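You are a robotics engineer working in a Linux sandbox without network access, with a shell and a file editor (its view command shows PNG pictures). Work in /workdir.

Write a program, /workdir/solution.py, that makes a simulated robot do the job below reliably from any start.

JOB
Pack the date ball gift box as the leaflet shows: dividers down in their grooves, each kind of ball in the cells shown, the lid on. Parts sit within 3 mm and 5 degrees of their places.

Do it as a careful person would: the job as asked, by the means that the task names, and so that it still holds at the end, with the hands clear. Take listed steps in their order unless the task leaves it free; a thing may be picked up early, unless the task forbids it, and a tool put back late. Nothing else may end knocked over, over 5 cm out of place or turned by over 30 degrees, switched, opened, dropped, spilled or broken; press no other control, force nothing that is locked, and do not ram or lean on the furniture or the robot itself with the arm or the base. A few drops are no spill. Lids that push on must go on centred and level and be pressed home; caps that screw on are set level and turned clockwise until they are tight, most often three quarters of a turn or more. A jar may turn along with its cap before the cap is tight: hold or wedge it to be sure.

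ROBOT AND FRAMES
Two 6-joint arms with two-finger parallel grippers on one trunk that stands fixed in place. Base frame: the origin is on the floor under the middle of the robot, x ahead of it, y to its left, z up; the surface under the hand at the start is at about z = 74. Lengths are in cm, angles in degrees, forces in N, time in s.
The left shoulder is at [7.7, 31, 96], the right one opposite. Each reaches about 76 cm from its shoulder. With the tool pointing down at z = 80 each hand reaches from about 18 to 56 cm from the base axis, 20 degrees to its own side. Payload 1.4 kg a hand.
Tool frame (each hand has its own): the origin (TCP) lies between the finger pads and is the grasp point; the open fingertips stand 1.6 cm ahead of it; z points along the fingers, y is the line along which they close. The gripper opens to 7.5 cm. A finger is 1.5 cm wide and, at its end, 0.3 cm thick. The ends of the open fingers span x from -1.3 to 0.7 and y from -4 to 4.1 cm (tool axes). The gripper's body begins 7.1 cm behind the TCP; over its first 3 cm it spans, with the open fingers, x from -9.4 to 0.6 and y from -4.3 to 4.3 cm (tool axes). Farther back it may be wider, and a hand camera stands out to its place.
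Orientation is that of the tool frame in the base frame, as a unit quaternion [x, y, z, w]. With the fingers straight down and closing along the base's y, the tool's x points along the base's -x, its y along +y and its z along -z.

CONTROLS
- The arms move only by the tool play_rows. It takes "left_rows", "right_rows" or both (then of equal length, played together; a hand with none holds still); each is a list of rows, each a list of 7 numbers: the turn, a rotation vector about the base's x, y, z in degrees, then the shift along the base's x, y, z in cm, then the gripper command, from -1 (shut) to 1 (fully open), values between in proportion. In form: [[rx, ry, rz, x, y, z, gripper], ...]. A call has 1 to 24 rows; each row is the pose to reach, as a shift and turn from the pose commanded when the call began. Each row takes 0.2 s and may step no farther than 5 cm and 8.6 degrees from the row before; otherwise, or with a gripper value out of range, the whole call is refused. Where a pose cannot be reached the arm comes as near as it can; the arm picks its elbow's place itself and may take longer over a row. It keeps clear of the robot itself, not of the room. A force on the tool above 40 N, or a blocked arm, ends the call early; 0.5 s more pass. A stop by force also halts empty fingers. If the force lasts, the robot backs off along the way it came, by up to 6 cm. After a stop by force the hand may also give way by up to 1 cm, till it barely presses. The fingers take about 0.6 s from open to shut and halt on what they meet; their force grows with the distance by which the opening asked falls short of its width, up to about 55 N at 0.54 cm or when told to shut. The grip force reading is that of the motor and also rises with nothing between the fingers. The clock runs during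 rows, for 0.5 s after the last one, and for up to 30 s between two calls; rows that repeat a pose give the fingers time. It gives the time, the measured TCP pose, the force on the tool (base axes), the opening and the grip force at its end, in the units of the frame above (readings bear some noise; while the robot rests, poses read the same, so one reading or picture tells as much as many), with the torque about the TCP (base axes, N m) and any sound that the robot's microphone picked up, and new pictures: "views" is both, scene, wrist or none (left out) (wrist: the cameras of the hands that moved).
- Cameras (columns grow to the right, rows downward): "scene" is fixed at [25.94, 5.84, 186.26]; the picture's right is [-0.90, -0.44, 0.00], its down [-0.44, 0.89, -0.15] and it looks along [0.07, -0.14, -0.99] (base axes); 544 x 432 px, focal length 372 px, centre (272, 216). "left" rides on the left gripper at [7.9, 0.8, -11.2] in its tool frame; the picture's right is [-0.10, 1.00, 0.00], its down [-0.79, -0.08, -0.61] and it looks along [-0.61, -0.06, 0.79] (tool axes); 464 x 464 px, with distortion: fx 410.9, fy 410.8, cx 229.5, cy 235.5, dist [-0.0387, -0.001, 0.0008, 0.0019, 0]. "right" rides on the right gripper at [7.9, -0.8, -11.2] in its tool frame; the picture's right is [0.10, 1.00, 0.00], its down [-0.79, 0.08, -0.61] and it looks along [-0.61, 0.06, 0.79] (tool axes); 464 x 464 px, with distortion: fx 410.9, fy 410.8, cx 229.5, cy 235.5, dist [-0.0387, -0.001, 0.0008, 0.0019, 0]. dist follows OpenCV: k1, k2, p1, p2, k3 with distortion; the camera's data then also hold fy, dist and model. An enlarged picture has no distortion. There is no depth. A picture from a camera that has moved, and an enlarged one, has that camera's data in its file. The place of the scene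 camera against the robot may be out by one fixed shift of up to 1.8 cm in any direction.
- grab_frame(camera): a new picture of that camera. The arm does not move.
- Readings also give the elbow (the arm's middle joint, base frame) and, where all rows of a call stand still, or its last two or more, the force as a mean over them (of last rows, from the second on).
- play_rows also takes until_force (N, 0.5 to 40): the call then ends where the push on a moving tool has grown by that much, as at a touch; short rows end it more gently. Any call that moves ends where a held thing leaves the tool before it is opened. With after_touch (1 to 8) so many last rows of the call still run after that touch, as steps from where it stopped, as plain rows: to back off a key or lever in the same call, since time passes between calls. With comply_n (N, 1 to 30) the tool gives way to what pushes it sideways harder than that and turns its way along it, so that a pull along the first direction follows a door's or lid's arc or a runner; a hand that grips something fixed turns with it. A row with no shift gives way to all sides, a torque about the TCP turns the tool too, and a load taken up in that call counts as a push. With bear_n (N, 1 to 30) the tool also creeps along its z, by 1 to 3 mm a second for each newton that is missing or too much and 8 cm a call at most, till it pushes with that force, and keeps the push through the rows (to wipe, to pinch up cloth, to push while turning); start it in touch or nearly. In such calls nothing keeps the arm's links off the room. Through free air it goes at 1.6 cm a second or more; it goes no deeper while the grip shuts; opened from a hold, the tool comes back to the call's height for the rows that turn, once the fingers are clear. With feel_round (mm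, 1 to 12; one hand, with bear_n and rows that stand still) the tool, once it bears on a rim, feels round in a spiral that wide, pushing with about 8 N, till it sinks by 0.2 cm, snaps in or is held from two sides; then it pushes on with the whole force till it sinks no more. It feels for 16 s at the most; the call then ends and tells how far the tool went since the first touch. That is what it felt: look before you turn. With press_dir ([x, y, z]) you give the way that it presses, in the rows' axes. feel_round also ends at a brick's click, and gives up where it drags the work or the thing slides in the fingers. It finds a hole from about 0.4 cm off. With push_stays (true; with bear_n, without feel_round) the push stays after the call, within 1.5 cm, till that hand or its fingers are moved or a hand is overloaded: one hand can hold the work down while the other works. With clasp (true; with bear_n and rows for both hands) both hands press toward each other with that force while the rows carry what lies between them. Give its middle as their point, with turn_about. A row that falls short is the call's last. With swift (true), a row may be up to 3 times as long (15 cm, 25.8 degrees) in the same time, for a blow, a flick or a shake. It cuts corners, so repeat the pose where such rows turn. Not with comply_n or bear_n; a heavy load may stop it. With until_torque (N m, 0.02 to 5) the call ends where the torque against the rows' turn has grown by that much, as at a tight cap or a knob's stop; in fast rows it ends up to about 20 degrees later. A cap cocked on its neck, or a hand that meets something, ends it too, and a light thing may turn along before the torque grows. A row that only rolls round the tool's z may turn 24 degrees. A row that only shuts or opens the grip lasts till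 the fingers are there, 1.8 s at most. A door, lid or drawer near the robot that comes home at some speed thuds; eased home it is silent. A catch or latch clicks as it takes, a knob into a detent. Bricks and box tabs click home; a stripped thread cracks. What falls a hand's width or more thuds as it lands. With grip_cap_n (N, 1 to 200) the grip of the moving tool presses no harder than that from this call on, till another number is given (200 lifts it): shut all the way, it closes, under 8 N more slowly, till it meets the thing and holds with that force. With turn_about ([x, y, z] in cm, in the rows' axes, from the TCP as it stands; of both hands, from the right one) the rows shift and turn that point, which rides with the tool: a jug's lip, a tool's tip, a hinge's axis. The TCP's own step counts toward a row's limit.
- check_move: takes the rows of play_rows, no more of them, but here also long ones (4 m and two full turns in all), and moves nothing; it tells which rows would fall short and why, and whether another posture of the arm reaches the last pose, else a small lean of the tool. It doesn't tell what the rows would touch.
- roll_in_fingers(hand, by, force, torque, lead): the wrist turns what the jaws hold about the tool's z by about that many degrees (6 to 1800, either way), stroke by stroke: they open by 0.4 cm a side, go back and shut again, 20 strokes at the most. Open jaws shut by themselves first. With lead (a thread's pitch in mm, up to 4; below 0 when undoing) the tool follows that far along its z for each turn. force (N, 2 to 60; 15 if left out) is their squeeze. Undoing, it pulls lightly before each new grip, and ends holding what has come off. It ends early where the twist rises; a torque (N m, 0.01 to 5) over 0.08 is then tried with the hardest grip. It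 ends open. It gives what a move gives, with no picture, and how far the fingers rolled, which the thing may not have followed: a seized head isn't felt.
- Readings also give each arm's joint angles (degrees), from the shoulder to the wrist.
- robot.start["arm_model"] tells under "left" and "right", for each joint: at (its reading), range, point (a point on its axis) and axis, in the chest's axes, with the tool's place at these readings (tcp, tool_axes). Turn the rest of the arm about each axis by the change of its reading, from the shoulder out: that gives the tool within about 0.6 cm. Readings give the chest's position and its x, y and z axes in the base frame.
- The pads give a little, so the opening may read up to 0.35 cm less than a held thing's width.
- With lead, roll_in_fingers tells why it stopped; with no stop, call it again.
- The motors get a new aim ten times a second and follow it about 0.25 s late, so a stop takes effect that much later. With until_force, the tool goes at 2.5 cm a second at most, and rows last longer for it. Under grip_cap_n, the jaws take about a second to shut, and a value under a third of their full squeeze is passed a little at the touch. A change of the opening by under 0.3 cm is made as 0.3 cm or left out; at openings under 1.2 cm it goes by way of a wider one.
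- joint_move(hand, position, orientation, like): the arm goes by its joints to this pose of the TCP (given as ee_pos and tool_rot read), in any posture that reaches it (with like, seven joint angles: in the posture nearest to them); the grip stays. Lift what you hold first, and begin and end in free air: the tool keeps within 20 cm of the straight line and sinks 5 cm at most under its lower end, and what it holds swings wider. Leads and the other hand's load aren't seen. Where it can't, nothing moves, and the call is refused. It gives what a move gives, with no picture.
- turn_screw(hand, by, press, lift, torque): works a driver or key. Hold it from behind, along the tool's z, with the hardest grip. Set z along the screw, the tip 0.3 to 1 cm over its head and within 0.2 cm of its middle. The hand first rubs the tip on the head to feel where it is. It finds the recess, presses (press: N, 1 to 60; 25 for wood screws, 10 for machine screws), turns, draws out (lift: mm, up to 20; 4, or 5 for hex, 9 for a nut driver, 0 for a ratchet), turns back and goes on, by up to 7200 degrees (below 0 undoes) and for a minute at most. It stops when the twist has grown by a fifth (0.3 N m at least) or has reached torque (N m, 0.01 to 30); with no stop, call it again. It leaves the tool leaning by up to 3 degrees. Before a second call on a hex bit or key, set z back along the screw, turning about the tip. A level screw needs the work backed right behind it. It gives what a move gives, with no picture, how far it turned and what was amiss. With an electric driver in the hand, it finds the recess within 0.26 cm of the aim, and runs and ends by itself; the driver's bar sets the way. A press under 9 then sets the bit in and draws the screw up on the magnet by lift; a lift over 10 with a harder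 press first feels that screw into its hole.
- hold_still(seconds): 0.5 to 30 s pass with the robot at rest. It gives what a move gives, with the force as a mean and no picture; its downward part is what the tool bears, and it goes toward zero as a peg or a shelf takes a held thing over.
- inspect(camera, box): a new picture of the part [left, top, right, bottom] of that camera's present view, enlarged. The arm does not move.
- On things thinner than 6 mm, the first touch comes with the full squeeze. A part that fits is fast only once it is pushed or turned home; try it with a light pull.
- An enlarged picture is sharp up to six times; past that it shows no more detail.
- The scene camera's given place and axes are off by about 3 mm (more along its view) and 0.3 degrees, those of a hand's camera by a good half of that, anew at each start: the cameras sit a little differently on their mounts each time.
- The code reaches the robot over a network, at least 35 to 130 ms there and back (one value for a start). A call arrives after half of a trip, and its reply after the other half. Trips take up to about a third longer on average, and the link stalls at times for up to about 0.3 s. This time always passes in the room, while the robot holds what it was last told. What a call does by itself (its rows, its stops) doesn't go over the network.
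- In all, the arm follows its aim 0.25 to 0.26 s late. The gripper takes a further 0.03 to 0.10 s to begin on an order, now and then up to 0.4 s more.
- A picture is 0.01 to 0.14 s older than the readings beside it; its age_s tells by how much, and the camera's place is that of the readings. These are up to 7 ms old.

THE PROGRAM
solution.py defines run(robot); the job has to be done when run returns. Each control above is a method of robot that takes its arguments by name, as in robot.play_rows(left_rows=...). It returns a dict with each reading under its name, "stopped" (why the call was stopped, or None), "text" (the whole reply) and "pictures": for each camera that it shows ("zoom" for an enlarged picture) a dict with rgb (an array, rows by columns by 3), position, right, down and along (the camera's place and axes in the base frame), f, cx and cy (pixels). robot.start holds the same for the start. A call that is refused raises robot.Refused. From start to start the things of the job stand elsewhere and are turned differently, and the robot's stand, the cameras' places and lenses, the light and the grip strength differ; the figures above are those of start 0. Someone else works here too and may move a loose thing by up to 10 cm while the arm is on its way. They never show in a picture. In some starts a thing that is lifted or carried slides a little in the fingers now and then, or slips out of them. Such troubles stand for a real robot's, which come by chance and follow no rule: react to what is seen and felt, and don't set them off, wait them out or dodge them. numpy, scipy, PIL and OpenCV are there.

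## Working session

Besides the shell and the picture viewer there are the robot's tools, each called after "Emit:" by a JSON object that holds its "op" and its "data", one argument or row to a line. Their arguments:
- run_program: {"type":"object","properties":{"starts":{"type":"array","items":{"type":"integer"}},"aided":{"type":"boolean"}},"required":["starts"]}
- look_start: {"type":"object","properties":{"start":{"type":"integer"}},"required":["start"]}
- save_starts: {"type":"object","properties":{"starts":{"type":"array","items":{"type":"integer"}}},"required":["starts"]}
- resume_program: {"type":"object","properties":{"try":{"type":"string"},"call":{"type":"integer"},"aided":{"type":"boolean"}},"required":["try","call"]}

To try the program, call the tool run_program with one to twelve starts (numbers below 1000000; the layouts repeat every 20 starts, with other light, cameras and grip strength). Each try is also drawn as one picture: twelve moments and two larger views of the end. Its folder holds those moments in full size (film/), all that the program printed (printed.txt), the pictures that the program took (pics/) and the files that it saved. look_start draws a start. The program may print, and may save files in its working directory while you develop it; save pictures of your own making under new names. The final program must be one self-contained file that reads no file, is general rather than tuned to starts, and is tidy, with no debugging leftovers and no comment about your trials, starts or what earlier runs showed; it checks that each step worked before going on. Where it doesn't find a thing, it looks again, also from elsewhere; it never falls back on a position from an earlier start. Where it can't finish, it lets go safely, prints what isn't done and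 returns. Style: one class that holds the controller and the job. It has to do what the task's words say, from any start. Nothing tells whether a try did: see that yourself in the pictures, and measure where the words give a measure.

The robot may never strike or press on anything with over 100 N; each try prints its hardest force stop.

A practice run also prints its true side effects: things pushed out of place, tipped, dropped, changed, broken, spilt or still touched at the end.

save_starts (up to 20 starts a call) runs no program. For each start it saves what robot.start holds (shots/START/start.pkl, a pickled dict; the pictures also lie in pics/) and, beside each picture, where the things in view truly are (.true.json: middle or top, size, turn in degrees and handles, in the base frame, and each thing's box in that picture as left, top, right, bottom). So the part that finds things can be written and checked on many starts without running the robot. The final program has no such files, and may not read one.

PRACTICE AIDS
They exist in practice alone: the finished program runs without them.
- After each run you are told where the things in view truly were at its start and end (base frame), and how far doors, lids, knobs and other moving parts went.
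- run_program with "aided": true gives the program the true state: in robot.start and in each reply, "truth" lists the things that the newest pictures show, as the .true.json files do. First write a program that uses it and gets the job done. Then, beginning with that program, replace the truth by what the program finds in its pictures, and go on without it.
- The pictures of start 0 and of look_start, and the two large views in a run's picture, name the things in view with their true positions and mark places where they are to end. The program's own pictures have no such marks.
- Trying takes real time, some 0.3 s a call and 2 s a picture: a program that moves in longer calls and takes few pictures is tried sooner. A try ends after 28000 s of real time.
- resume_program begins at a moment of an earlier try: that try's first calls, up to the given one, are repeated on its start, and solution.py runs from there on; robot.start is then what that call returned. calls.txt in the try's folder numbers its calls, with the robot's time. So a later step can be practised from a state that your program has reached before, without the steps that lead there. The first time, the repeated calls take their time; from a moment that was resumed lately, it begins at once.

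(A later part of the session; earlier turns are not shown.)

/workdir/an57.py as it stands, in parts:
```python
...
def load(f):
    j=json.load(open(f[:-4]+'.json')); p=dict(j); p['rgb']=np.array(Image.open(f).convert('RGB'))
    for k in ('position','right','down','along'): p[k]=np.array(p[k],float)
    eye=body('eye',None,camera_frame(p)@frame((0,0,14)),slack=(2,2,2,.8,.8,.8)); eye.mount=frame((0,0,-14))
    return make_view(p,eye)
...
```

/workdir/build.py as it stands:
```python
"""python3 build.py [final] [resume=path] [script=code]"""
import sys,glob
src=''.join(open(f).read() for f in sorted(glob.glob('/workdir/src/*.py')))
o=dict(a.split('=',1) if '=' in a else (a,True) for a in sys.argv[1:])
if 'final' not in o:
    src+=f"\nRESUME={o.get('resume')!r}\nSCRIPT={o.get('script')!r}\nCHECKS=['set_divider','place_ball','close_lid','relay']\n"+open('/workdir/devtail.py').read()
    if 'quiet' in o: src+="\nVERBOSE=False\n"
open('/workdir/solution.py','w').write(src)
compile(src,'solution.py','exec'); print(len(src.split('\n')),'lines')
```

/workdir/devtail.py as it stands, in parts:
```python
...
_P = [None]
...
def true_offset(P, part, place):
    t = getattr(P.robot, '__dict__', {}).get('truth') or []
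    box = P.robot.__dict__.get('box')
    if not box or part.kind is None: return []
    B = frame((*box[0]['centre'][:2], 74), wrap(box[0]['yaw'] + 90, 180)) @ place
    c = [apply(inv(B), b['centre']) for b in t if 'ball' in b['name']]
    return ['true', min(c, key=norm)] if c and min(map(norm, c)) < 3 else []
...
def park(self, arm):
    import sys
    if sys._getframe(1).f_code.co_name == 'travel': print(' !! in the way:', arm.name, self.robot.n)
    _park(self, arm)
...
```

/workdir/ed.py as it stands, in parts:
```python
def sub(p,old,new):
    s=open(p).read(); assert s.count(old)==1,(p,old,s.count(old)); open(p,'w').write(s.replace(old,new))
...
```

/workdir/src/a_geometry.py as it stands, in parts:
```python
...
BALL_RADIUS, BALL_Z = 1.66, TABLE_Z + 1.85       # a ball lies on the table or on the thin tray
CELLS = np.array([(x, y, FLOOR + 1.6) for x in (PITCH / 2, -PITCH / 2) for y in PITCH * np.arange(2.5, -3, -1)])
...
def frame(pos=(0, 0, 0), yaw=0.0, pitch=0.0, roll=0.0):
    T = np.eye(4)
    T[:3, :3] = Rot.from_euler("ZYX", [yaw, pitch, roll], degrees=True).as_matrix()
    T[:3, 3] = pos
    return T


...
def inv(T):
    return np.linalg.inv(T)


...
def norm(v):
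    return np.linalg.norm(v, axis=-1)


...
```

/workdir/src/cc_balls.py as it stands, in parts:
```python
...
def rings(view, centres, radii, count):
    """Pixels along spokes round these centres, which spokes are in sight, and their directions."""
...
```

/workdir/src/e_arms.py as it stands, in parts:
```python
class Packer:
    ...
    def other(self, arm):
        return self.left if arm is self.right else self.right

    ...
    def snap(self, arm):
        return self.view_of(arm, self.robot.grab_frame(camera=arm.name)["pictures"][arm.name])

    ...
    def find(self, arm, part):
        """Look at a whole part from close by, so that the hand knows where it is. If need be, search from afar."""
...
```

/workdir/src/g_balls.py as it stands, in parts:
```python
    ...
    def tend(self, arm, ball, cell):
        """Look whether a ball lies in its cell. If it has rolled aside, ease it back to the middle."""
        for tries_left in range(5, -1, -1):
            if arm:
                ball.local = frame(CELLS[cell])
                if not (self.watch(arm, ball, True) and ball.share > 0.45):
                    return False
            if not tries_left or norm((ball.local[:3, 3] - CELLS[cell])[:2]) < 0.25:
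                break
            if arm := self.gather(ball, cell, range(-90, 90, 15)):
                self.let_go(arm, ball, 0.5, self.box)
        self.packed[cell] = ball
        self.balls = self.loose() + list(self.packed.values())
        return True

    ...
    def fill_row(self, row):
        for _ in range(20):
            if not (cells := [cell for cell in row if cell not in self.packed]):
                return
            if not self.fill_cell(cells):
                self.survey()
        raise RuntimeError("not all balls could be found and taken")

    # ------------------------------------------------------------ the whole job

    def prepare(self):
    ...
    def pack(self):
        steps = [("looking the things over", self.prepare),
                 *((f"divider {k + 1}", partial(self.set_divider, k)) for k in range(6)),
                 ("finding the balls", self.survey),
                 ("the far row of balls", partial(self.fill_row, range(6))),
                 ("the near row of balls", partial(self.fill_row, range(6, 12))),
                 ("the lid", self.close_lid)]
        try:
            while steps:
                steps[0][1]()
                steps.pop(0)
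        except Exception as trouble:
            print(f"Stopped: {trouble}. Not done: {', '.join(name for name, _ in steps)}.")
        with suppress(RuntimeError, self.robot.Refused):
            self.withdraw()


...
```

View /workdir/v/m.png

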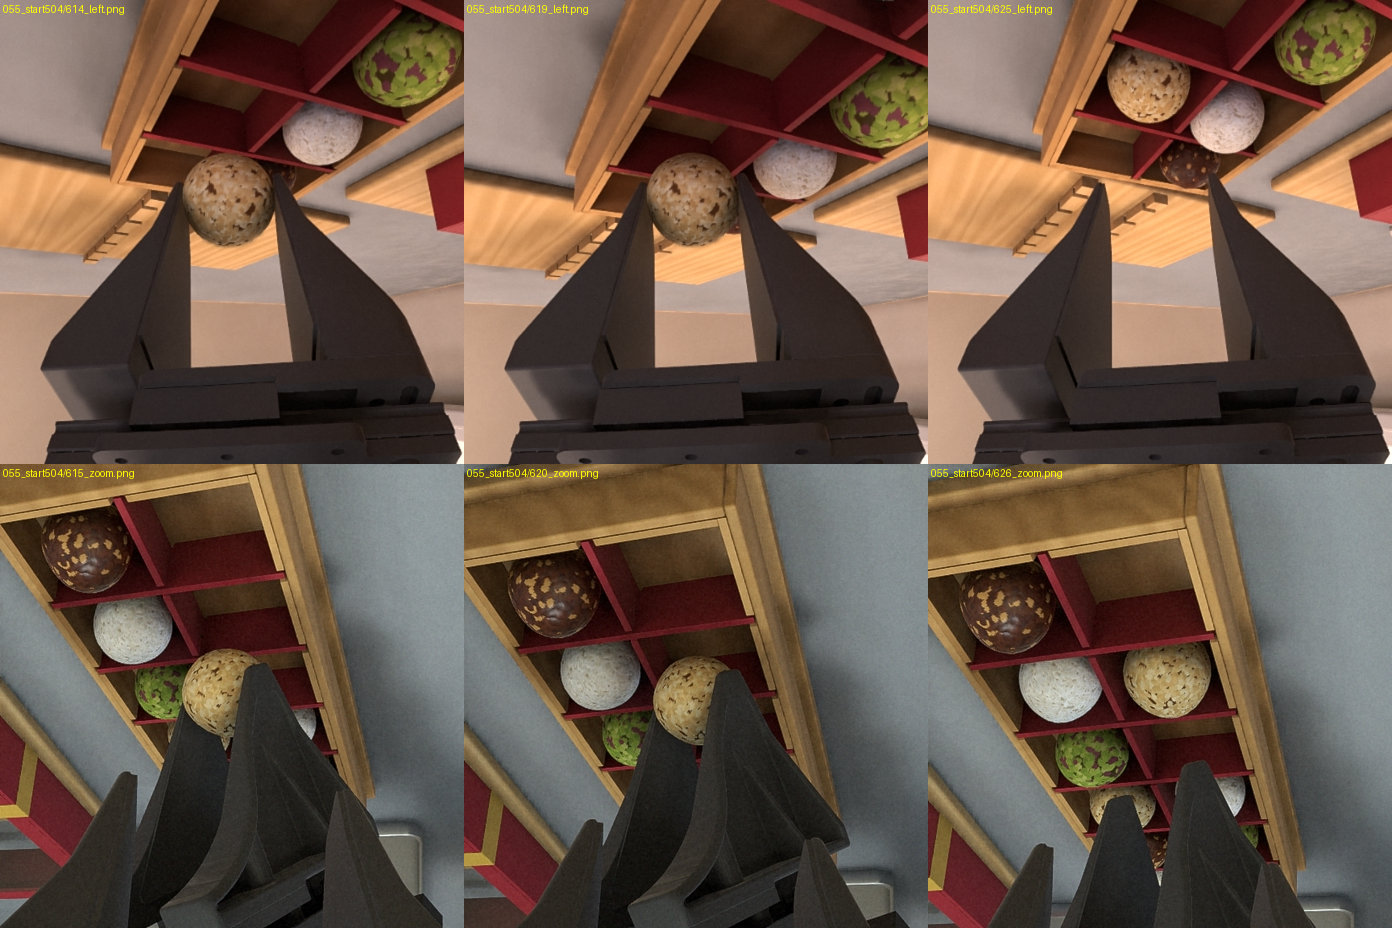

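```bash
cd /workdir; python3 summ.py 50 | sed 's/[0-9]*:D[0-9]([^)]*)//g' | cut -c1-520; cat > an58.py <<'EOF'
import sys,glob,pickle,numpy as np
from collections import Counter
C=np.array([(x,y) for x in (2.3,-2.3) for y in 4.6*np.arange(2.5,-3,-1)])
for r in sys.argv[1:]:
  for d in sorted(glob.glob(f'/workdir/runs/{int(r):03d}_start*')):
    try: log=pickle.load(open(d+'/log.pkl','rb'))
    except Exception: continue
    hist={}; box=None
    for n,(name,kw,rep) in enumerate(log):
        t=rep.get('truth') or []
        b=[x for x in t if x['name']=='wooden gift box']
        if b: box=b[0]
        if not b: continue
        yaw=np.radians((box['yaw']+90+90)%180-90); M=np.array([[np.cos(yaw),-np.sin(yaw)],[np.sin(yaw),np.cos(yaw)]])
        for x in t:
            if 'ball' in x['name'] and abs(x['centre'][2]-76.42)<0.12:
                p=(np.array(x['centre'][:2])-box['centre'][:2])@M; k=np.linalg.norm(C-p,axis=1).argmin()
                if np.abs(p-C[k]).max()<1: hist.setdefault(k,[]).append((n,*(p-C[k]),x['centre'][2]))
    print(d[-8:],' '.join(f'{k}:{np.hypot(*h[-1][1:3]):.2f}' for k,h in sorted(hist.items())))
    if d.endswith('100'): print(t[:2])
EOF
python3 an58.py 50
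```

```text
050_start100       269:B2r28(25 0.14) 294:B0l28(26 0.16/0.24) 320:B1l35(21 0.06) 341:B3r35(23 0.08/0.14) 364:R21(17) 381:B4r28(25 0.13/0.11) 406:R0(15) 421:B5r28(26 0.12/0.22) 447:B6l21(23 0.20/0.23) 470:B7l28(21 0.23) 491:B10r35(33 0.08/0.13) 524:B9l35(44 0.29/0.36 0.23/0.27) 568:B8l35(29 0.20/0.17) 597:R0(14) 611:B11r28(46 0.58/0.75 0.10/0.03) 657:LID(56 p2 2N)
050_start101       233:B0l0(41 0.68/0.71 0.03/0.10) 274:B1l7(24 0.00/0.06) 298:B2l7(25 0.05/0.03) 323:B4l28(28 0.12/0.09) 351:B3l21(24 0.04/0.03) 375:B5l35(21 0.05/0.13) 396:B6l-14(46 0.50/0.45 0.04/0.03) 442:B8l0(27 0.15/0.12) 469:B7l0(46 0.65/0.66 0.02/0.07) 515:B9l14(25 0.12/0.12) 540:B10l21(43 0.66 0.08) 583:B11l21(36 !1 0.25) 619:LID(48 2N)
050_start102       245:B0l7(34 0.05/0.06) 279:B3l21(25 0.18) 304:B2l14(39 0.71 0.06) 343:B1l7(46 0.80/0.80 0.20/0.17) 389:B4l28(26 0.05/0.09) 415:B5l35(26 0.05) 441:B6l0(34 0.16/0.14) 475:B7l0(47 0.40/0.40 0.18/0.11) 522:B8l14(23 0.09/0.09) 545:B10l21(25 0.16/0.22) 570:B11l21(42 0.69/0.66 0.06/0.06) 612:B9l0(43 0.02/0.03) 655:LID(50 p2 2N)
050_start103       323:B0l21(24 0.16/0.04) 347:B2l35(23 0.18/0.14) 370:B1l28(29 0.10/0.15) 399:B3l35(21 0.02) 420:B4l35(58 0.71/0.75 0.10/0.04) 478:R0(18) 496:B5r35(30 0.18/0.15) 526:B6l14(23 0.17/0.14) 549:B7l21(51 0.36/0.32 0.08/0.04) 600:B10l35(14 !1 miss) 614:B8l21(69 0.34/0.36 0.01/0.11) 683:B10l35(44 0.09/0.09) 727:B9l28(61 0.42/0.40 0.01/0.08) 788:B11l35(36 0.09/0.12) 824:LID(43 2N)
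050_start104       275:B0l21(50 0.73/0.92 0.13/0.22) 325:B1l21(35 0.08) 360:B2l35(22 0.12/0.18) 382:B3l35(21 0.25) 403:B4l35(36 0.13/0.16) 439:R28(14) 453:B5r35(47 0.64/0.61 0.13/0.04) 500:B6l7(48 0.81 0.10) 548:B7l14(31 0.12/0.16) 579:B8l21(12 miss) 591:B8l21(25 0.13/0.18) 616:B10l35(14 miss) 630:B10l35(24 0.13/0.16) 654:B11l35(32 0.13/0.10) 686:B9l28(25 0.16/0.24) 711:LID(53 p2 2N)
050_start105       239:B0l14(48 0.77/0.75 0.10/0.11) 287:B1l14(27 0.05/0.06) 314:B3l28(25 0.17/0.15) 339:B2l21(25 0.23/0.31) 364:B4l35(21 0.04/0.06) 385:B5l35(24 0.06/0.11) 409:B6l0(26 0.11/0.11) 435:B9l21(31 0.13/0.15) 466:B7l7(22 0.03/0.04) 488:B10l28(22 0.12/0.13) 510:B8l14(42 0.55/0.59 0.12/0.15) 552:B11l28(27 0.21/0.33) 579:LID(52 p2 2N)
050_start106       277:B0l7(47 0.59/0.58 0.12/0.09) 324:B2l14(22 0.05/0.09) 346:B3l21(31 0.01/0.09) 377:B4l21(26 0.24/0.20) 403:B1l21(22 0.11/0.08) 425:B5l21(26 0.22) 451:B6l0(38 0.87 0.17) 489:B8l7(26 0.12/0.17) 515:B7l0(22 0.06/0.07) 537:B10l14(32 0.16/0.12) 569:B11l21(52 0.66 0.12) 621:B9l21(26 0.18/0.09) 647:LID(55 p2 2N)
050_start107       270:B0l0(24 0.11/0.04) 294:B1l7(36 0.07/0.02) 330:B2l7(26 0.05) 356:B3l14(26 0.17) 382:B4l28(22 0.17/0.12) 404:B5l35(33 0.05) 437:B7l0(30 0.18/0.23) 467:B6l0(63 0.65/0.61 0.53/0.59 0.05/0.09) 530:B10l14(33 0.05/0.13) 563:B11l28(33 0.13/0.22) 596:B8l21(43 0.27/0.30 0.10/0.06) 639:B9l21(32 0.08/0.06) 671:LID(47 p2 2N)
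050_start108       226:B0l0(29 0.08/0.14) 255:B1l0(29 0.04) 284:B2l7(31 0.05) 315:B3l14(31 0.23) 346:B5l35(23 0.13/0.20) 369:B4l21(27 0.15/0.19) 396:B7l0(25 0.19/0.27) 421:B6l-7(30 0.01/0.08) 451:B9l14(21 0.13/0.12) 472:B8l0(45 0.28/0.35 0.12/0.14) 517:B11l21(31 !1 0.17/0.32) 548:B10l7(56 0.45/0.60 0.16/0.25) 604:LID(43 p2 2N)
050_start109       253:B0l7(23 0.08/0.07) 276:B1l14(51 0.32/0.26 0.10/0.08) 327:B2r28(26 0.09) 353:B3r28(25 0.04) 378:B4l35(34 0.17/0.12) 412:B5l35(23 0.21/0.23) 435:B7l7(22 0.22/0.24) 457:B6l0(21 0.11/0.09) 478:B9l21(30 0.07/0.13) 508:B8l14(24 0.14/0.19) 532:B11l35(24 0.24/0.16) 556:B10l14(51 0.36/0.39 0.08/0.07) 607:LID(45 p2 5N)
050_start110       287:B0l7(23 0.25/0.24) 310:B1l14(22 0.18/0.29) 332:B3r28(24 0.12) 356:B2l21(26 0.19/0.21) 382:B4l35(28 0.13/0.12) 410:B5r35(35 0.12) 445:B7l7(40 0.26/0.31 0.06/0.17) 485:B6l0(25 0.19/0.25) 510:B8l14(21 0.09/0.14) 531:B11l35(59 0.38/0.41 0.10/0.10) 590:R-7(18) 608:B10l35(32 0.17) 640:R-7(14) 654:B9l28(35 0.10/0.11) 689:LID(43 p2 2N)
050_start111       253:B0l0(25 0.10/0.21) 278:B1l7(25 0.14/0.18) 303:B3l21(32 0.05) 335:B2l14(28 0.16/0.20) 363:B4l28(34 0.08/0.09) 397:B5l35(8 miss) 405:B5l35(27 0.17/0.17) 432:B6l0(64 0.58 0.15) 496:B7l0(42 0.66/0.66 0.07/0.04) 538:B8l0(88 0.22/0.28) 626:B9l14(24 0.11) 650:B11l28(37 0.19/0.11) 687:B10l14(47 0.37/0.32 0.14/0.13) 734:LID(48 p2 2N wf)
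start100 0:0.15 3:0.14 4:0.13 5:0.22 6:0.15 8:0.23 9:0.27 10:0.13 11:0.03
[{'name': 'wooden gift box', 'centre': [41.5, -14.6, 75.5], 'size': [30.0, 11.6, 3.0], 'yaw': -84.0, 'tilt': 0, 'foot_top_z': [74.0, 77.0]}, {'name': 'long divider', 'centre': [41.5, -14.6, 75.9], 'size': [28.0, 0.3, 2.2], 'yaw': 96.0, 'tilt': 0, 'foot_top_z': [74.8, 77.0]}]
start101 0:0.04 1:0.05 2:0.08 3:0.12 4:0.04 5:0.13 6:0.01 7:0.04 8:0.09 9:0.08
start102 0:0.06 1:0.27 4:0.16 6:0.14 7:0.20 8:0.09 9:0.03 10:0.22 11:0.06
start103 0:0.04 1:0.15 2:0.14 4:0.14 5:0.15 6:0.14 7:0.04 8:0.09 9:0.08 10:0.16 11:0.12
start104 0:0.22 2:0.18 4:0.16 5:0.04 7:0.25 8:0.18 9:0.24 10:0.16 11:0.11
start105 0:0.11 1:0.06 2:0.30 3:0.15 4:0.13 5:0.11 6:0.11 7:0.05 8:0.15 9:0.15 10:0.13 11:0.33
start106 0:0.09 1:0.08 2:0.09 3:0.09 4:0.20 7:0.03 8:0.16 9:0.18 10:0.12
start107 0:0.03 1:0.03 4:0.21 6:0.09 7:0.18 8:0.06 9:0.06 10:0.13 11:0.22
start108 0:0.07 1:0.08 2:0.04 4:0.19 5:0.20 6:0.08 7:0.27 8:0.14 9:0.12 10:0.24 11:0.25
start109 0:0.07 1:0.07 4:0.13 5:0.23 6:0.09 7:0.21 8:0.19 9:0.13 10:0.08 11:0.16
start110 0:0.24 1:0.32 2:0.21 4:0.12 5:0.26 6:0.25 7:0.17 8:0.11 9:0.11 11:0.11
start111 0:0.01 1:0.10 2:0.20 4:0.09 5:0.17 7:0.05 8:0.29 10:0.12 11:0.11
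```

```bash
cd /workdir && cp -r src src_bak_055 && cat ed.py && python3 - <<'EOF'
from ed import *
sub(G,'''            if not tries_left or norm((ball.local[:3, 3] - CELLS[cell])[:2]) < 0.25:''','''            if not tries_left or norm((ball.local[:3, 3] - CELLS[cell])[:2]) < 0.2:''')
sub(G,'''    # ------------------------------------------------------------ the whole job
''','''    def review(self):
        """Each hand looks over the cells once more: a ball may have rolled aside, or be gone, since it was put in."""
        for arm in self.arms:
            self.park(self.other(arm))
            self.find(arm, self.box)
            view = self.snap(arm)
            view.pose = inv(self.box.local) @ view.pose
            for cell, ball in list(self.packed.items()):
                if rings(view, CELLS[cell], [BALL_RADIUS], 24)[1].all():
                    centre, match = trace([view], CELLS[cell], (0.7, 0.7, 0.02))
                    ball.local = frame(centre)
                    if match[0] < 0.12 or (norm(centre - CELLS[cell]) > 0.28 and not self.tend(None, ball, cell)):
                        del self.packed[cell]
            self.fill_row(range(len(CELLS)))

    # ------------------------------------------------------------ the whole job
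''')
sub(G,'''                 ("the lid", self.close_lid)]''','''                 ("checking the balls", self.review),
                 ("the lid", self.close_lid)]''')
EOF
cat >> devtail.py <<'EOF'
_trace = trace
def trace(views, centre, reach):
    import sys
    c, m = _trace(views, centre, reach); f = sys._getframe(1)
    if f.f_code.co_name == 'review':
        P, cell, ball = _P[0], f.f_locals['cell'], f.f_locals['ball']
        print('review', f.f_locals['arm'].name, cell, ball.kind, m, (c - centre)[:2], (ball.local[:3, 3] - centre)[:2], *true_offset(P, ball, frame(centre)))
        if not os.path.exists(f'view_rev{views[0].eye.name}.pkl'): pickle.dump(views[0], open(f'view_rev{views[0].eye.name}.pkl', 'wb'))
    return c, m
EOF
sed -i "s/'close_lid','relay'\]/'close_lid','relay','review']/" build.py && python3 build.py quiet
```

```text
def sub(p,old,new):
    s=open(p).read(); assert s.count(old)==1,(p,old,s.count(old)); open(p,'w').write(s.replace(old,new))
def cut(p,a,b,new):
    s=open(p).read(); i=s.index(a); j=s.index(b,i) if b else len(s); open(p,'w').write(s[:i]+new+s[j:])
A,B,C,CC,D,E_,F,G=['/workdir/src/'+n for n in ('a_geometry.py','b_models.py','c_vision.py','cc_balls.py','d_setup.py','e_arms.py','f_job.py','g_balls.py')]
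T='/workdir/devtail.py'
1781 lines
```

Emit:
{"op": "run_program", "data": {
  "starts": [604,606,608,610,612,614,615,616,617,618,619,621],
  "aided": true
}}

```text
start 604: the program ran to its end; ended at 1587 s after 963 calls; force stops 0; side effects: none; picture: runs/056_start604/film.png
truly, at the start (base frame, cm): wooden gift box middle [41.4, -9.7, 75.5], turned -87.0 degrees; long divider middle [42.7, -30.7, 76.3], turned -4.0 degrees; short divider middle [42.5, -33.8, 76.3], turned -4.0 degrees; short divider middle [42.3, -36.9, 76.3], turned -4.0 degrees; short divider middle [42.1, -39.9, 76.3], turned -4.0 degrees; short divider middle [41.9, -43.0, 76.3], turned -4.0 degrees; short divider middle [41.7, -46.1, 76.3], turned -4.0 degrees; coconut ball middle [50.7, 28.2, 76.0], turned -124.0 degrees; plain date ball middle [57.2, 28.0, 76.0], turned -46.0 degrees; sesame ball middle [40.7, 20.6, 76.0], turned -128.0 degrees; pistachio ball middle [56.6, 34.5, 75.6], turned -108.0 degrees; coconut ball middle [48.4, 20.6, 76.0], turned -127.0 degrees; plain date ball middle [56.5, 19.2, 76.0], turned 1.0 degrees; sesame ball middle [40.9, 33.1, 75.7], turned -126.0 degrees; pistachio ball middle [33.3, 34.5, 75.6], turned 10.0 degrees; coconut ball middle [48.3, 14.4, 76.0], turned -8.0 degrees
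truly, at the end (base frame, cm): wooden gift box middle [40.4, -10.2, 75.5], turned -88.0 degrees; long divider middle [40.4, -10.2, 75.9], turned 92.0 degrees; short divider middle [40.8, -19.4, 75.9], turned 2.0 degrees; short divider middle [40.6, -14.7, 75.9], turned 2.0 degrees; short divider middle [40.4, -10.2, 75.9], turned 2.0 degrees; short divider middle [40.2, -5.6, 75.9], turned 2.0 degrees; short divider middle [40.0, -1.0, 75.9], turned 2.0 degrees; coconut ball middle [38.0, -8.1, 76.4], turned -111.0 degrees; plain date ball middle [42.9, -21.8, 76.5], turned -74.0 degrees; sesame ball middle [42.5, -7.8, 76.4], turned -160.0 degrees; pistachio ball middle [38.7, -21.9, 76.5], turned 130.0 degrees; coconut ball middle [42.2, 1.3, 76.4], turned -154.0 degrees; plain date ball middle [38.1, -12.5, 76.4], turned -55.0 degrees; sesame ball middle [38.4, -17.3, 76.4], turned -99.0 degrees; pistachio ball middle [37.8, -3.4, 76.4], turned -93.0 degrees; coconut ball middle [43.0, -17.0, 76.4], turned -11.0 degrees
cpu 140 calls 963

start 606: the program ran to its end; ended at 1243 s after 807 calls; force stops 0; side effects: none; picture: runs/056_start606/film.png
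truly, at the start (base frame, cm): wooden gift box middle [40.5, 5.2, 75.5], turned -96.0 degrees; long divider middle [40.5, -17.0, 76.3], turned 1.0 degrees; short divider middle [40.6, -20.1, 76.3], turned 1.0 degrees; short divider middle [40.6, -23.2, 76.3], turned 1.0 degrees; short divider middle [40.7, -26.3, 76.3], turned 1.0 degrees; short divider middle [40.8, -29.4, 76.3], turned 1.0 degrees; short divider middle [40.8, -32.5, 76.3], turned 1.0 degrees; coconut ball middle [43.2, 41.3, 76.0], turned 96.0 degrees; plain date ball middle [52.0, 48.8, 75.6], turned -106.0 degrees; sesame ball middle [34.3, 42.1, 76.0], turned -69.0 degrees; pistachio ball middle [30.3, 49.4, 75.6], turned -94.0 degrees; coconut ball middle [43.4, 35.6, 76.0], turned -127.0 degrees; plain date ball middle [51.1, 36.0, 76.0], turned 83.0 degrees; sesame ball middle [30.6, 35.4, 76.0], turned 110.0 degrees; pistachio ball middle [37.6, 33.7, 76.0], turned 79.0 degrees; coconut ball middle [43.3, 29.4, 76.0], turned -8.0 degrees
truly, at the end (base frame, cm): wooden gift box middle [39.9, 4.5, 75.5], turned -96.0 degrees; long divider middle [39.8, 4.5, 75.9], turned 84.0 degrees; short divider middle [38.9, -4.6, 75.9], turned -6.0 degrees; short divider middle [39.4, -0.1, 75.9], turned -6.0 degrees; short divider middle [39.8, 4.5, 75.9], turned -6.0 degrees; short divider middle [40.3, 9.0, 75.9], turned -6.0 degrees; short divider middle [40.8, 13.7, 75.9], turned -5.0 degrees; coconut ball middle [37.8, 7.1, 76.4], turned 43.0 degrees; plain date ball middle [37.3, 2.6, 76.4], turned 116.0 degrees; sesame ball middle [42.3, 6.5, 76.4], turned -125.0 degrees; pistachio ball middle [38.2, 11.6, 76.4], turned -175.0 degrees; coconut ball middle [43.2, 15.7, 76.4], turned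 -156.0 degrees; plain date ball middle [42.9, 11.1, 76.4], turned 65.0 degrees; sesame ball middle [38.7, 16.3, 76.4], turned 77.0 degrees; pistachio ball middle [42.0, 1.9, 76.4], turned 34.0 degrees; coconut ball middle [41.4, -2.5, 76.4], turned -64.0 degrees
cpu 123 calls 807

start 608: the program ran to its end; ended at 1189 s after 732 calls; force stops 0; side effects: none; picture: runs/056_start608/film.png
truly, at the start (base frame, cm): wooden gift box middle [32.2, -3.3, 75.5], turned -98.0 degrees; long divider middle [39.7, -27.1, 76.3], turned -5.0 degrees; short divider middle [39.5, -30.2, 76.3], turned -5.0 degrees; short divider middle [39.2, -33.3, 76.3], turned -5.0 degrees; short divider middle [39.0, -36.4, 76.3], turned -5.0 degrees; short divider middle [38.7, -39.5, 76.3], turned -5.0 degrees; short divider middle [38.5, -42.6, 76.3], turned -5.0 degrees; coconut ball middle [45.7, 38.9, 75.6], turned 21.0 degrees; plain date ball middle [43.6, 31.7, 76.0], turned 48.0 degrees; sesame ball middle [25.6, 31.6, 76.0], turned -72.0 degrees; pistachio ball middle [28.3, 38.1, 75.6], turned 88.0 degrees; coconut ball middle [37.9, 39.9, 75.6], turned -135.0 degrees; plain date ball middle [43.9, 25.2, 76.0], turned 88.0 degrees; sesame ball middle [25.6, 25.4, 76.0], turned 110.0 degrees; pistachio ball middle [31.7, 31.7, 76.0], turned -150.0 degrees; coconut ball middle [37.5, 29.3, 76.0], turned 175.0 degrees
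truly, at the end (base frame, cm): wooden gift box middle [31.6, -4.0, 75.5], turned -97.0 degrees; long divider middle [31.6, -4.0, 75.9], turned 83.0 degrees; short divider middle [30.4, -13.1, 75.9], turned -6.0 degrees; short divider middle [31.1, -8.5, 75.9], turned -6.0 degrees; short divider middle [31.6, -3.9, 75.9], turned -7.0 degrees; short divider middle [32.1, 0.6, 75.9], turned -7.0 degrees; short divider middle [32.6, 5.1, 75.9], turned -7.0 degrees; coconut ball middle [29.5, -1.3, 76.4], turned -122.0 degrees; plain date ball middle [29.1, -6.0, 76.4], turned -15.0 degrees; sesame ball middle [28.4, -10.6, 76.4], turned 141.0 degrees; pistachio ball middle [27.8, -15.1, 76.4], turned -61.0 degrees; coconut ball middle [32.9, -11.1, 76.4], turned 118.0 degrees; plain date ball middle [32.5, -15.6, 76.4], turned 34.0 degrees; sesame ball middle [30.7, 7.8, 76.4], turned 77.0 degrees; pistachio ball middle [30.1, 3.2, 76.4], turned 154.0 degrees; coconut ball middle [35.2, 7.3, 76.4], turned 135.0 degrees
cpu 112 calls 732

start 610: the program ran to its end; ended at 1274 s after 802 calls; force stops 0; side effects: none; picture: runs/056_start610/film.png
truly, at the start (base frame, cm): wooden gift box middle [32.2, -11.1, 75.5], turned -85.0 degrees; long divider middle [35.0, -30.7, 76.3], turned 4.0 degrees; short divider middle [35.2, -33.8, 76.3], turned 4.0 degrees; short divider middle [35.4, -36.9, 76.3], turned 4.0 degrees; short divider middle [35.6, -40.0, 76.3], turned 4.0 degrees; short divider middle [35.7, -43.1, 76.3], turned 4.0 degrees; short divider middle [35.9, -46.2, 76.3], turned 4.0 degrees; coconut ball middle [38.2, 26.3, 76.0], turned 96.0 degrees; plain date ball middle [23.6, 25.5, 76.0], turned 2.0 degrees; sesame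 ball middle [28.8, 27.1, 76.0], turned 101.0 degrees; pistachio ball middle [30.1, 33.1, 75.7], turned -120.0 degrees; coconut ball middle [43.8, 34.8, 75.6], turned -95.0 degrees; plain date ball middle [43.9, 20.2, 76.0], turned 87.0 degrees; sesame ball middle [25.6, 20.4, 76.0], turned 110.0 degrees; pistachio ball middle [32.3, 20.7, 76.0], turned -67.0 degrees; coconut ball middle [38.5, 20.9, 76.0], turned 1.0 degrees
truly, at the end (base frame, cm): wooden gift box middle [31.3, -11.6, 75.5], turned -84.0 degrees; long divider middle [31.3, -11.6, 75.9], turned 96.0 degrees; short divider middle [32.2, -20.7, 75.9], turned 6.0 degrees; short divider middle [31.7, -16.1, 75.9], turned 6.0 degrees; short divider middle [31.3, -11.5, 75.9], turned 6.0 degrees; short divider middle [30.8, -7.0, 75.9], turned 6.0 degrees; short divider middle [30.4, -2.4, 75.9], turned 6.0 degrees; coconut ball middle [34.2, -18.1, 76.4], turned 42.0 degrees; plain date ball middle [29.2, -14.0, 76.4], turned -32.0 degrees; sesame ball middle [27.7, -0.4, 76.4], turned 38.0 degrees; pistachio ball middle [30.1, -23.1, 76.4], turned 89.0 degrees; coconut ball middle [28.7, -9.4, 76.4], turned 153.0 degrees; plain date ball middle [32.8, -4.4, 76.4], turned 50.0 degrees; sesame ball middle [33.3, -9.1, 76.4], turned 142.0 degrees; pistachio ball middle [28.3, -4.9, 76.4], turned -103.0 degrees; coconut ball middle [32.3, 0.1, 76.4], turned -29.0 degrees
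cpu 112 calls 802

start 612: the program ran to its end; ended at 1143 s after 692 calls; force stops 0; side effects: none; picture: runs/056_start612/film.png
truly, at the start (base frame, cm): wooden gift box middle [33.1, -8.6, 75.5], turned -91.0 degrees; long divider middle [38.0, -32.3, 76.3], turned -3.0 degrees; short divider middle [37.9, -35.4, 76.3], turned -3.0 degrees; short divider middle [37.7, -38.5, 76.3], turned -3.0 degrees; short divider middle [37.5, -41.6, 76.3], turned -3.0 degrees; short divider middle [37.3, -44.7, 76.3], turned -3.0 degrees; short divider middle [37.1, -47.8, 76.3], turned -3.0 degrees; coconut ball middle [38.2, 26.3, 76.0], turned 96.0 degrees; plain date ball middle [31.5, 15.4, 76.0], turned 130.0 degrees; sesame ball middle [25.3, 29.2, 76.0], turned 115.0 degrees; pistachio ball middle [44.1, 25.6, 76.0], turned -165.0 degrees; coconut ball middle [37.2, 19.9, 76.0], turned -77.0 degrees; plain date ball middle [43.9, 20.2, 76.0], turned 88.0 degrees; sesame ball middle [25.6, 20.4, 76.0], turned 110.0 degrees; pistachio ball middle [41.7, 34.8, 75.6], turned 31.0 degrees; coconut ball middle [38.3, 14.4, 76.0], turned -8.0 degrees
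truly, at the end (base frame, cm): wooden gift box middle [32.1, -9.4, 75.5], turned -90.0 degrees; long divider middle [32.1, -9.4, 75.9], turned 90.0 degrees; short divider middle [32.0, -18.6, 75.9], turned -1.0 degrees; short divider middle [32.1, -14.0, 75.9], turned 0.0 degrees; short divider middle [32.1, -9.4, 75.9], turned -1.0 degrees; short divider middle [32.1, -4.8, 75.9], turned 0.0 degrees; short divider middle [32.2, -0.2, 75.9], turned 0.0 degrees; coconut ball middle [29.8, -7.0, 76.4], turned 44.0 degrees; plain date ball middle [34.5, -2.4, 76.4], turned 125.0 degrees; sesame ball middle [29.6, -16.3, 76.4], turned 127.0 degrees; pistachio ball middle [34.4, -11.7, 76.4], turned 145.0 degrees; coconut ball middle [34.3, -16.2, 76.4], turned -120.0 degrees; plain date ball middle [29.7, -11.6, 76.4], turned 40.0 degrees; sesame ball middle [29.9, 2.1, 76.4], turned 100.0 degrees; pistachio ball middle [29.7, -20.8, 76.4], turned -90.0 degrees; coconut ball middle [34.5, 2.2, 76.4], turned -26.0 degrees
cpu 104 calls 692

start 614: the program ran to its end; ended at 1114 s after 725 calls; force stops 0; side effects: none; picture: runs/056_start614/film.png
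truly, at the start (base frame, cm): wooden gift box middle [37.6, 0.5, 75.5], turned -88.0 degrees; long divider middle [41.2, -20.2, 76.3], turned -3.0 degrees; short divider middle [41.1, -23.3, 76.3], turned -3.0 degrees; short divider middle [40.9, -26.4, 76.3], turned -3.0 degrees; short divider middle [40.8, -29.5, 76.3], turned -3.0 degrees; short divider middle [40.6, -32.6, 76.3], turned -3.0 degrees; short divider middle [40.5, -35.7, 76.3], turned -3.0 degrees; coconut ball middle [43.2, 36.3, 76.0], turned 96.0 degrees; plain date ball middle [35.6, 44.2, 75.6], turned -76.0 degrees; sesame ball middle [48.5, 44.6, 75.6], turned 3.0 degrees; pistachio ball middle [42.3, 44.2, 75.6], turned 139.0 degrees; coconut ball middle [43.4, 30.6, 76.0], turned -127.0 degrees; plain date ball middle [50.4, 38.0, 76.0], turned 77.0 degrees; sesame ball middle [30.6, 30.4, 76.0], turned 110.0 degrees; pistachio ball middle [28.0, 44.5, 75.6], turned -175.0 degrees; coconut ball middle [51.6, 29.8, 76.0], turned -160.0 degrees
truly, at the end (base frame, cm): wooden gift box middle [37.0, -0.1, 75.5], turned -88.0 degrees; long divider middle [37.0, -0.1, 75.9], turned 92.0 degrees; short divider middle [37.4, -9.3, 75.9], turned 3.0 degrees; short divider middle [37.2, -4.7, 75.9], turned 2.0 degrees; short divider middle [37.0, -0.1, 75.9], turned 3.0 degrees; short divider middle [36.8, 4.5, 75.9], turned 2.0 degrees; short divider middle [36.7, 9.1, 75.9], turned 2.0 degrees; coconut ball middle [39.6, -6.9, 76.4], turned 39.0 degrees; plain date ball middle [39.9, -11.5, 76.4], turned 164.0 degrees; sesame ball middle [35.1, -7.1, 76.4], turned -96.0 degrees; pistachio ball middle [35.1, -11.8, 76.4], turned 20.0 degrees; coconut ball middle [38.9, 11.6, 76.4], turned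 -153.0 degrees; plain date ball middle [34.8, -2.5, 76.4], turned 66.0 degrees; sesame ball middle [34.3, 11.3, 76.4], turned 79.0 degrees; pistachio ball middle [34.6, 6.7, 76.4], turned 100.0 degrees; coconut ball middle [34.7, 2.2, 76.4], turned 158.0 degrees
cpu 112 calls 725

start 615: the program ran to its end; ended at 1402 s after 839 calls; force stops 0; side effects: none; picture: runs/056_start615/film.png
truly, at the start (base frame, cm): wooden gift box middle [34.6, -10.8, 75.5], turned -90.0 degrees; long divider middle [34.5, -32.7, 76.3], turned -10.0 degrees; short divider middle [34.0, -35.8, 76.3], turned -10.0 degrees; short divider middle [33.5, -38.8, 76.3], turned -10.0 degrees; short divider middle [32.9, -41.9, 76.3], turned -10.0 degrees; short divider middle [32.4, -44.9, 76.3], turned -10.0 degrees; short divider middle [31.8, -48.0, 76.3], turned -10.0 degrees; coconut ball middle [31.8, 27.7, 76.0], turned -58.0 degrees; plain date ball middle [38.7, 28.5, 76.0], turned 163.0 degrees; sesame ball middle [23.5, 26.5, 76.0], turned -130.0 degrees; pistachio ball middle [31.0, 34.7, 75.6], turned 148.0 degrees; coconut ball middle [38.2, 22.3, 76.0], turned -5.0 degrees; plain date ball middle [43.9, 20.2, 76.0], turned 87.0 degrees; sesame ball middle [25.6, 20.4, 76.0], turned 110.0 degrees; pistachio ball middle [32.3, 20.7, 76.0], turned -67.0 degrees; coconut ball middle [38.3, 14.4, 76.0], turned -8.0 degrees
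truly, at the end (base frame, cm): wooden gift box middle [33.9, -11.2, 75.5], turned -90.0 degrees; long divider middle [33.8, -11.1, 75.9], turned 90.0 degrees; short divider middle [33.9, -20.3, 75.9], turned 0.0 degrees; short divider middle [33.9, -15.7, 75.9], turned 1.0 degrees; short divider middle [33.8, -11.2, 75.9], turned 1.0 degrees; short divider middle [33.8, -6.6, 75.9], turned 1.0 degrees; short divider middle [33.8, -2.0, 75.9], turned 0.0 degrees; coconut ball middle [31.5, -9.0, 76.4], turned -66.0 degrees; plain date ball middle [31.5, -13.5, 76.4], turned 162.0 degrees; sesame ball middle [31.6, -18.0, 76.4], turned -107.0 degrees; pistachio ball middle [31.8, -22.7, 76.4], turned 27.0 degrees; coconut ball middle [36.3, -18.0, 76.4], turned -51.0 degrees; plain date ball middle [36.2, -22.5, 76.4], turned 42.0 degrees; sesame ball middle [31.5, 0.4, 76.4], turned 119.0 degrees; pistachio ball middle [31.4, -4.2, 76.4], turned -99.0 degrees; coconut ball middle [36.1, 0.4, 76.4], turned -24.0 degrees
cpu 110 calls 839

start 616: the program ran to its end; ended at 1585 s after 903 calls; force stops 0; side effects: none; picture: runs/056_start616/film.png
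truly, at the start (base frame, cm): wooden gift box middle [45.9, -14.5, 75.5], turned -93.0 degrees; long divider middle [42.2, -35.1, 76.3], turned 1.0 degrees; short divider middle [42.2, -38.2, 76.3], turned 1.0 degrees; short divider middle [42.2, -41.3, 76.3], turned 1.0 degrees; short divider middle [42.3, -44.4, 76.3], turned 1.0 degrees; short divider middle [42.3, -47.5, 76.3], turned 1.0 degrees; short divider middle [42.4, -50.6, 76.3], turned 1.0 degrees; plain date ball middle [41.7, 28.8, 75.6], turned 68.0 degrees; sesame ball middle [36.4, 19.1, 76.0], turned 125.0 degrees; pistachio ball middle [54.7, 21.3, 76.0], turned 61.0 degrees; coconut ball middle [47.0, 29.8, 75.6], turned -89.0 degrees; plain date ball middle [49.0, 14.9, 76.0], turned -28.0 degrees; sesame ball middle [32.7, 29.9, 75.6], turned -169.0 degrees; pistachio ball middle [43.3, 22.0, 76.0], turned -127.0 degrees; coconut ball middle [48.3, 9.4, 76.0], turned -8.0 degrees; plain date ball middle [54.3, 9.2, 76.0], turned -83.0 degrees
truly, at the end (base frame, cm): wooden gift box middle [45.0, -14.8, 75.5], turned -92.0 degrees; long divider middle [45.0, -14.8, 75.9], turned 88.0 degrees; short divider middle [44.7, -23.9, 75.9], turned -2.0 degrees; short divider middle [44.8, -19.3, 75.9], turned -2.0 degrees; short divider middle [45.0, -14.8, 75.9], turned -2.0 degrees; short divider middle [45.1, -10.2, 75.9], turned -2.0 degrees; short divider middle [45.3, -5.6, 75.9], turned -2.0 degrees; coconut ball middle [42.6, -12.3, 76.4], turned 128.0 degrees; plain date ball middle [42.5, -17.0, 76.4], turned -61.0 degrees; sesame ball middle [43.2, -3.2, 76.4], turned 103.0 degrees; pistachio ball middle [42.8, -7.7, 76.4], turned 22.0 degrees; coconut ball middle [47.2, -21.7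, 76.4], turned 129.0 degrees; plain date ball middle [46.8, -26.3, 76.4], turned -104.0 degrees; sesame ball middle [42.3, -21.7, 76.5], turned 47.0 degrees; pistachio ball middle [42.1, -26.0, 76.4], turned 130.0 degrees; coconut ball middle [47.7, -3.2, 76.4], turned -22.0 degrees
cpu 139 calls 903

start 617: the program ran to its end; ended at 1259 s after 806 calls; force stops 0; side effects: none; picture: runs/056_start617/film.png
truly, at the start (base frame, cm): wooden gift box middle [39.2, -11.5, 75.5], turned -97.0 degrees; long divider middle [40.0, -32.5, 76.3], turned 6.0 degrees; short divider middle [40.3, -35.6, 76.3], turned 6.0 degrees; short divider middle [40.6, -38.6, 76.3], turned 6.0 degrees; short divider middle [40.9, -41.7, 76.3], turned 6.0 degrees; short divider middle [41.2, -44.8, 76.3], turned 6.0 degrees; short divider middle [41.5, -47.9, 76.3], turned 6.0 degrees; coconut ball middle [48.3, 34.8, 75.6], turned 66.0 degrees; plain date ball middle [48.6, 26.7, 76.0], turned 48.0 degrees; sesame ball middle [30.6, 26.6, 76.0], turned -72.0 degrees; pistachio ball middle [42.1, 28.1, 76.0], turned 92.0 degrees; coconut ball middle [44.5, 20.3, 76.0], turned 164.0 degrees; plain date ball middle [51.9, 21.3, 76.0], turned -87.0 degrees; sesame ball middle [50.2, 14.4, 76.0], turned 92.0 degrees; pistachio ball middle [36.9, 26.0, 76.0], turned -76.0 degrees; coconut ball middle [31.2, 33.7, 75.6], turned -161.0 degrees
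truly, at the end (base frame, cm): wooden gift box middle [38.3, -12.0, 75.5], turned -98.0 degrees; long divider middle [38.3, -12.0, 75.9], turned 82.0 degrees; short divider middle [37.1, -21.1, 75.9], turned -8.0 degrees; short divider middle [37.7, -16.5, 75.9], turned -8.0 degrees; short divider middle [38.3, -12.0, 75.9], turned -8.0 degrees; short divider middle [38.9, -7.4, 75.9], turned -8.0 degrees; short divider middle [39.5, -2.9, 75.9], turned -8.0 degrees; coconut ball middle [36.2, -9.5, 76.4], turned -39.0 degrees; plain date ball middle [39.0, -23.6, 76.4], turned -32.0 degrees; sesame ball middle [37.6, -0.3, 76.4], turned -79.0 degrees; pistachio ball middle [36.9, -4.8, 76.4], turned 105.0 degrees; coconut ball middle [42.1, -1.0, 76.4], turned 137.0 degrees; plain date ball middle [35.7, -13.9, 76.4], turned -136.0 degrees; sesame ball middle [35.2, -18.4, 76.4], turned 53.0 degrees; pistachio ball middle [40.3, -14.5, 76.4], turned -122.0 degrees; coconut ball middle [39.7, -19.1, 76.4], turned 57.0 degrees
cpu 111 calls 806

start 618: the program ran to its end; ended at 1397 s after 869 calls; force stops 0; side effects: none; picture: runs/056_start618/film.png
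truly, at the start (base frame, cm): wooden gift box middle [36.7, -14.6, 75.5], turned -90.0 degrees; long divider middle [34.3, -37.5, 76.3], turned -7.0 degrees; short divider middle [33.9, -40.5, 76.3], turned -7.0 degrees; short divider middle [33.6, -43.6, 76.3], turned -7.0 degrees; short divider middle [33.2, -46.7, 76.3], turned -7.0 degrees; short divider middle [32.8, -49.8, 76.3], turned -7.0 degrees; short divider middle [32.4, -52.8, 76.3], turned -7.0 degrees; coconut ball middle [38.7, 15.3, 76.0], turned -113.0 degrees; plain date ball middle [45.6, 18.2, 76.0], turned 107.0 degrees; sesame ball middle [37.7, 23.8, 76.0], turned -52.0 degrees; pistachio ball middle [23.9, 23.1, 76.0], turned -8.0 degrees; coconut ball middle [27.6, 29.9, 75.6], turned 125.0 degrees; plain date ball middle [45.6, 29.6, 75.6], turned -54.0 degrees; sesame ball middle [25.6, 15.4, 76.0], turned 110.0 degrees; pistachio ball middle [32.3, 15.7, 76.0], turned -67.0 degrees; coconut ball middle [38.3, 9.4, 76.0], turned -8.0 degrees
truly, at the end (base frame, cm): wooden gift box middle [35.8, -14.9, 75.5], turned -89.0 degrees; long divider middle [35.8, -14.9, 75.9], turned 91.0 degrees; short divider middle [35.9, -24.2, 75.9], turned 1.0 degrees; short divider middle [35.8, -19.5, 75.9], turned 1.0 degrees; short divider middle [35.8, -15.0, 75.9], turned 1.0 degrees; short divider middle [35.7, -10.4, 75.9], turned 1.0 degrees; short divider middle [35.6, -5.8, 75.9], turned 1.0 degrees; coconut ball middle [38.1, -21.9, 76.5], turned -149.0 degrees; plain date ball middle [38.1, -8.1, 76.4], turned 60.0 degrees; sesame ball middle [33.5, -22.1, 76.4], turned -24.0 degrees; pistachio ball middle [33.7, -26.5, 76.4], turned -89.0 degrees; coconut ball middle [33.5, -12.7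, 76.5], turned 149.0 degrees; plain date ball middle [33.5, -17.4, 76.4], turned -81.0 degrees; sesame ball middle [33.3, -3.4, 76.4], turned 130.0 degrees; pistachio ball middle [33.4, -7.9, 76.4], turned -77.0 degrees; coconut ball middle [37.8, -3.4, 76.4], turned -18.0 degrees
cpu 117 calls 869

start 619: the program ran to its end; ended at 1152 s after 701 calls; force stops 0; side effects: none; picture: runs/056_start619/film.png
truly, at the start (base frame, cm): wooden gift box middle [31.5, 6.9, 75.5], turned -83.0 degrees; long divider middle [35.4, -16.5, 76.3], turned 0.0 degrees; short divider middle [35.4, -19.6, 76.3], turned 0.0 degrees; short divider middle [35.3, -22.7, 76.3], turned 0.0 degrees; short divider middle [35.3, -25.8, 76.3], turned 0.0 degrees; short divider middle [35.3, -28.9, 76.3], turned 0.0 degrees; short divider middle [35.3, -32.0, 76.3], turned 0.0 degrees; coconut ball middle [38.2, 41.3, 76.0], turned 96.0 degrees; plain date ball middle [47.0, 37.4, 76.0], turned 170.0 degrees; sesame ball middle [25.6, 41.6, 76.0], turned -72.0 degrees; pistachio ball middle [32.2, 49.9, 75.6], turned 68.0 degrees; coconut ball middle [43.3, 44.7, 76.0], turned -95.0 degrees; plain date ball middle [37.9, 49.7, 75.6], turned 98.0 degrees; sesame ball middle [25.6, 35.4, 76.0], turned 110.0 degrees; pistachio ball middle [32.3, 35.7, 76.0], turned -67.0 degrees; coconut ball middle [38.9, 32.4, 76.0], turned 106.0 degrees
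truly, at the end (base frame, cm): wooden gift box middle [30.9, 6.3, 75.5], turned -82.0 degrees; long divider middle [30.8, 6.3, 75.9], turned 98.0 degrees; short divider middle [32.1, -2.8, 75.9], turned 8.0 degrees; short divider middle [31.4, 1.7, 75.9], turned 8.0 degrees; short divider middle [30.8, 6.3, 75.9], turned 8.0 degrees; short divider middle [30.2, 10.9, 75.9], turned 8.0 degrees; short divider middle [29.6, 15.4, 75.9], turned 8.0 degrees; coconut ball middle [34.0, -0.3, 76.4], turned 25.0 degrees; plain date ball middle [29.0, 3.6, 76.4], turned 126.0 degrees; sesame ball middle [32.8, 8.9, 76.4], turned -149.0 degrees; pistachio ball middle [30.1, -5.4, 76.4], turned -28.0 degrees; coconut ball middle [28.3, 8.3, 76.4], turned 122.0 degrees; plain date ball middle [34.7, -4.7, 76.4], turned -4.0 degrees; sesame ball middle [29.6, -0.9, 76.4], turned 2.0 degrees; pistachio ball middle [27.5, 12.9, 76.4], turned -122.0 degrees; coconut ball middle [31.6, 18.1, 76.4], turned 76.0 degrees
cpu 108 calls 701

start 621: the program ran to its end; ended at 1315 s after 841 calls; force stops 0; side effects: none; picture: runs/056_start621/film.png
truly, at the start (base frame, cm): wooden gift box middle [32.6, -3.3, 75.5], turned -93.0 degrees; long divider middle [33.5, -26.8, 76.3], turned 10.0 degrees; short divider middle [34.0, -29.9, 76.3], turned 10.0 degrees; short divider middle [34.5, -33.0, 76.3], turned 10.0 degrees; short divider middle [35.1, -36.0, 76.3], turned 10.0 degrees; short divider middle [35.6, -39.1, 76.3], turned 10.0 degrees; short divider middle [36.1, -42.1, 76.3], turned 10.0 degrees; coconut ball middle [38.2, 31.3, 76.0], turned 96.0 degrees; plain date ball middle [43.6, 31.7, 76.0], turned 48.0 degrees; sesame ball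 middle [23.0, 19.9, 76.0], turned 1.0 degrees; pistachio ball middle [32.1, 31.1, 76.0], turned -6.0 degrees; coconut ball middle [38.4, 25.6, 76.0], turned -127.0 degrees; plain date ball middle [43.9, 25.2, 76.0], turned 87.0 degrees; sesame ball middle [25.6, 25.4, 76.0], turned 110.0 degrees; pistachio ball middle [23.9, 30.8, 76.0], turned 11.0 degrees; coconut ball middle [40.8, 39.6, 75.6], turned -179.0 degrees
truly, at the end (base frame, cm): wooden gift box middle [32.0, -4.0, 75.5], turned -92.0 degrees; long divider middle [32.0, -4.0, 75.9], turned 88.0 degrees; short divider middle [31.6, -13.1, 75.9], turned -2.0 degrees; short divider middle [31.8, -8.6, 75.9], turned -2.0 degrees; short divider middle [32.0, -3.9, 75.9], turned -2.0 degrees; short divider middle [32.2, 0.7, 75.9], turned -2.0 degrees; short divider middle [32.4, 5.3, 75.9], turned -2.0 degrees; coconut ball middle [33.9, -10.9, 76.4], turned 41.0 degrees; plain date ball middle [29.5, -6.0, 76.4], turned 19.0 degrees; sesame ball middle [29.4, -10.6, 76.4], turned 18.0 degrees; pistachio ball middle [34.2, -6.3, 76.4], turned -32.0 degrees; coconut ball middle [34.8, 7.3, 76.4], turned -155.0 degrees; plain date ball middle [34.6, 2.9, 76.4], turned 51.0 degrees; sesame ball middle [34.3, -1.7, 76.4], turned 121.0 degrees; pistachio ball middle [30.1, 2.9, 76.4], turned -39.0 degrees; coconut ball middle [29.6, -1.4, 76.4], turned 68.0 degrees
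cpu 114 calls 841
```

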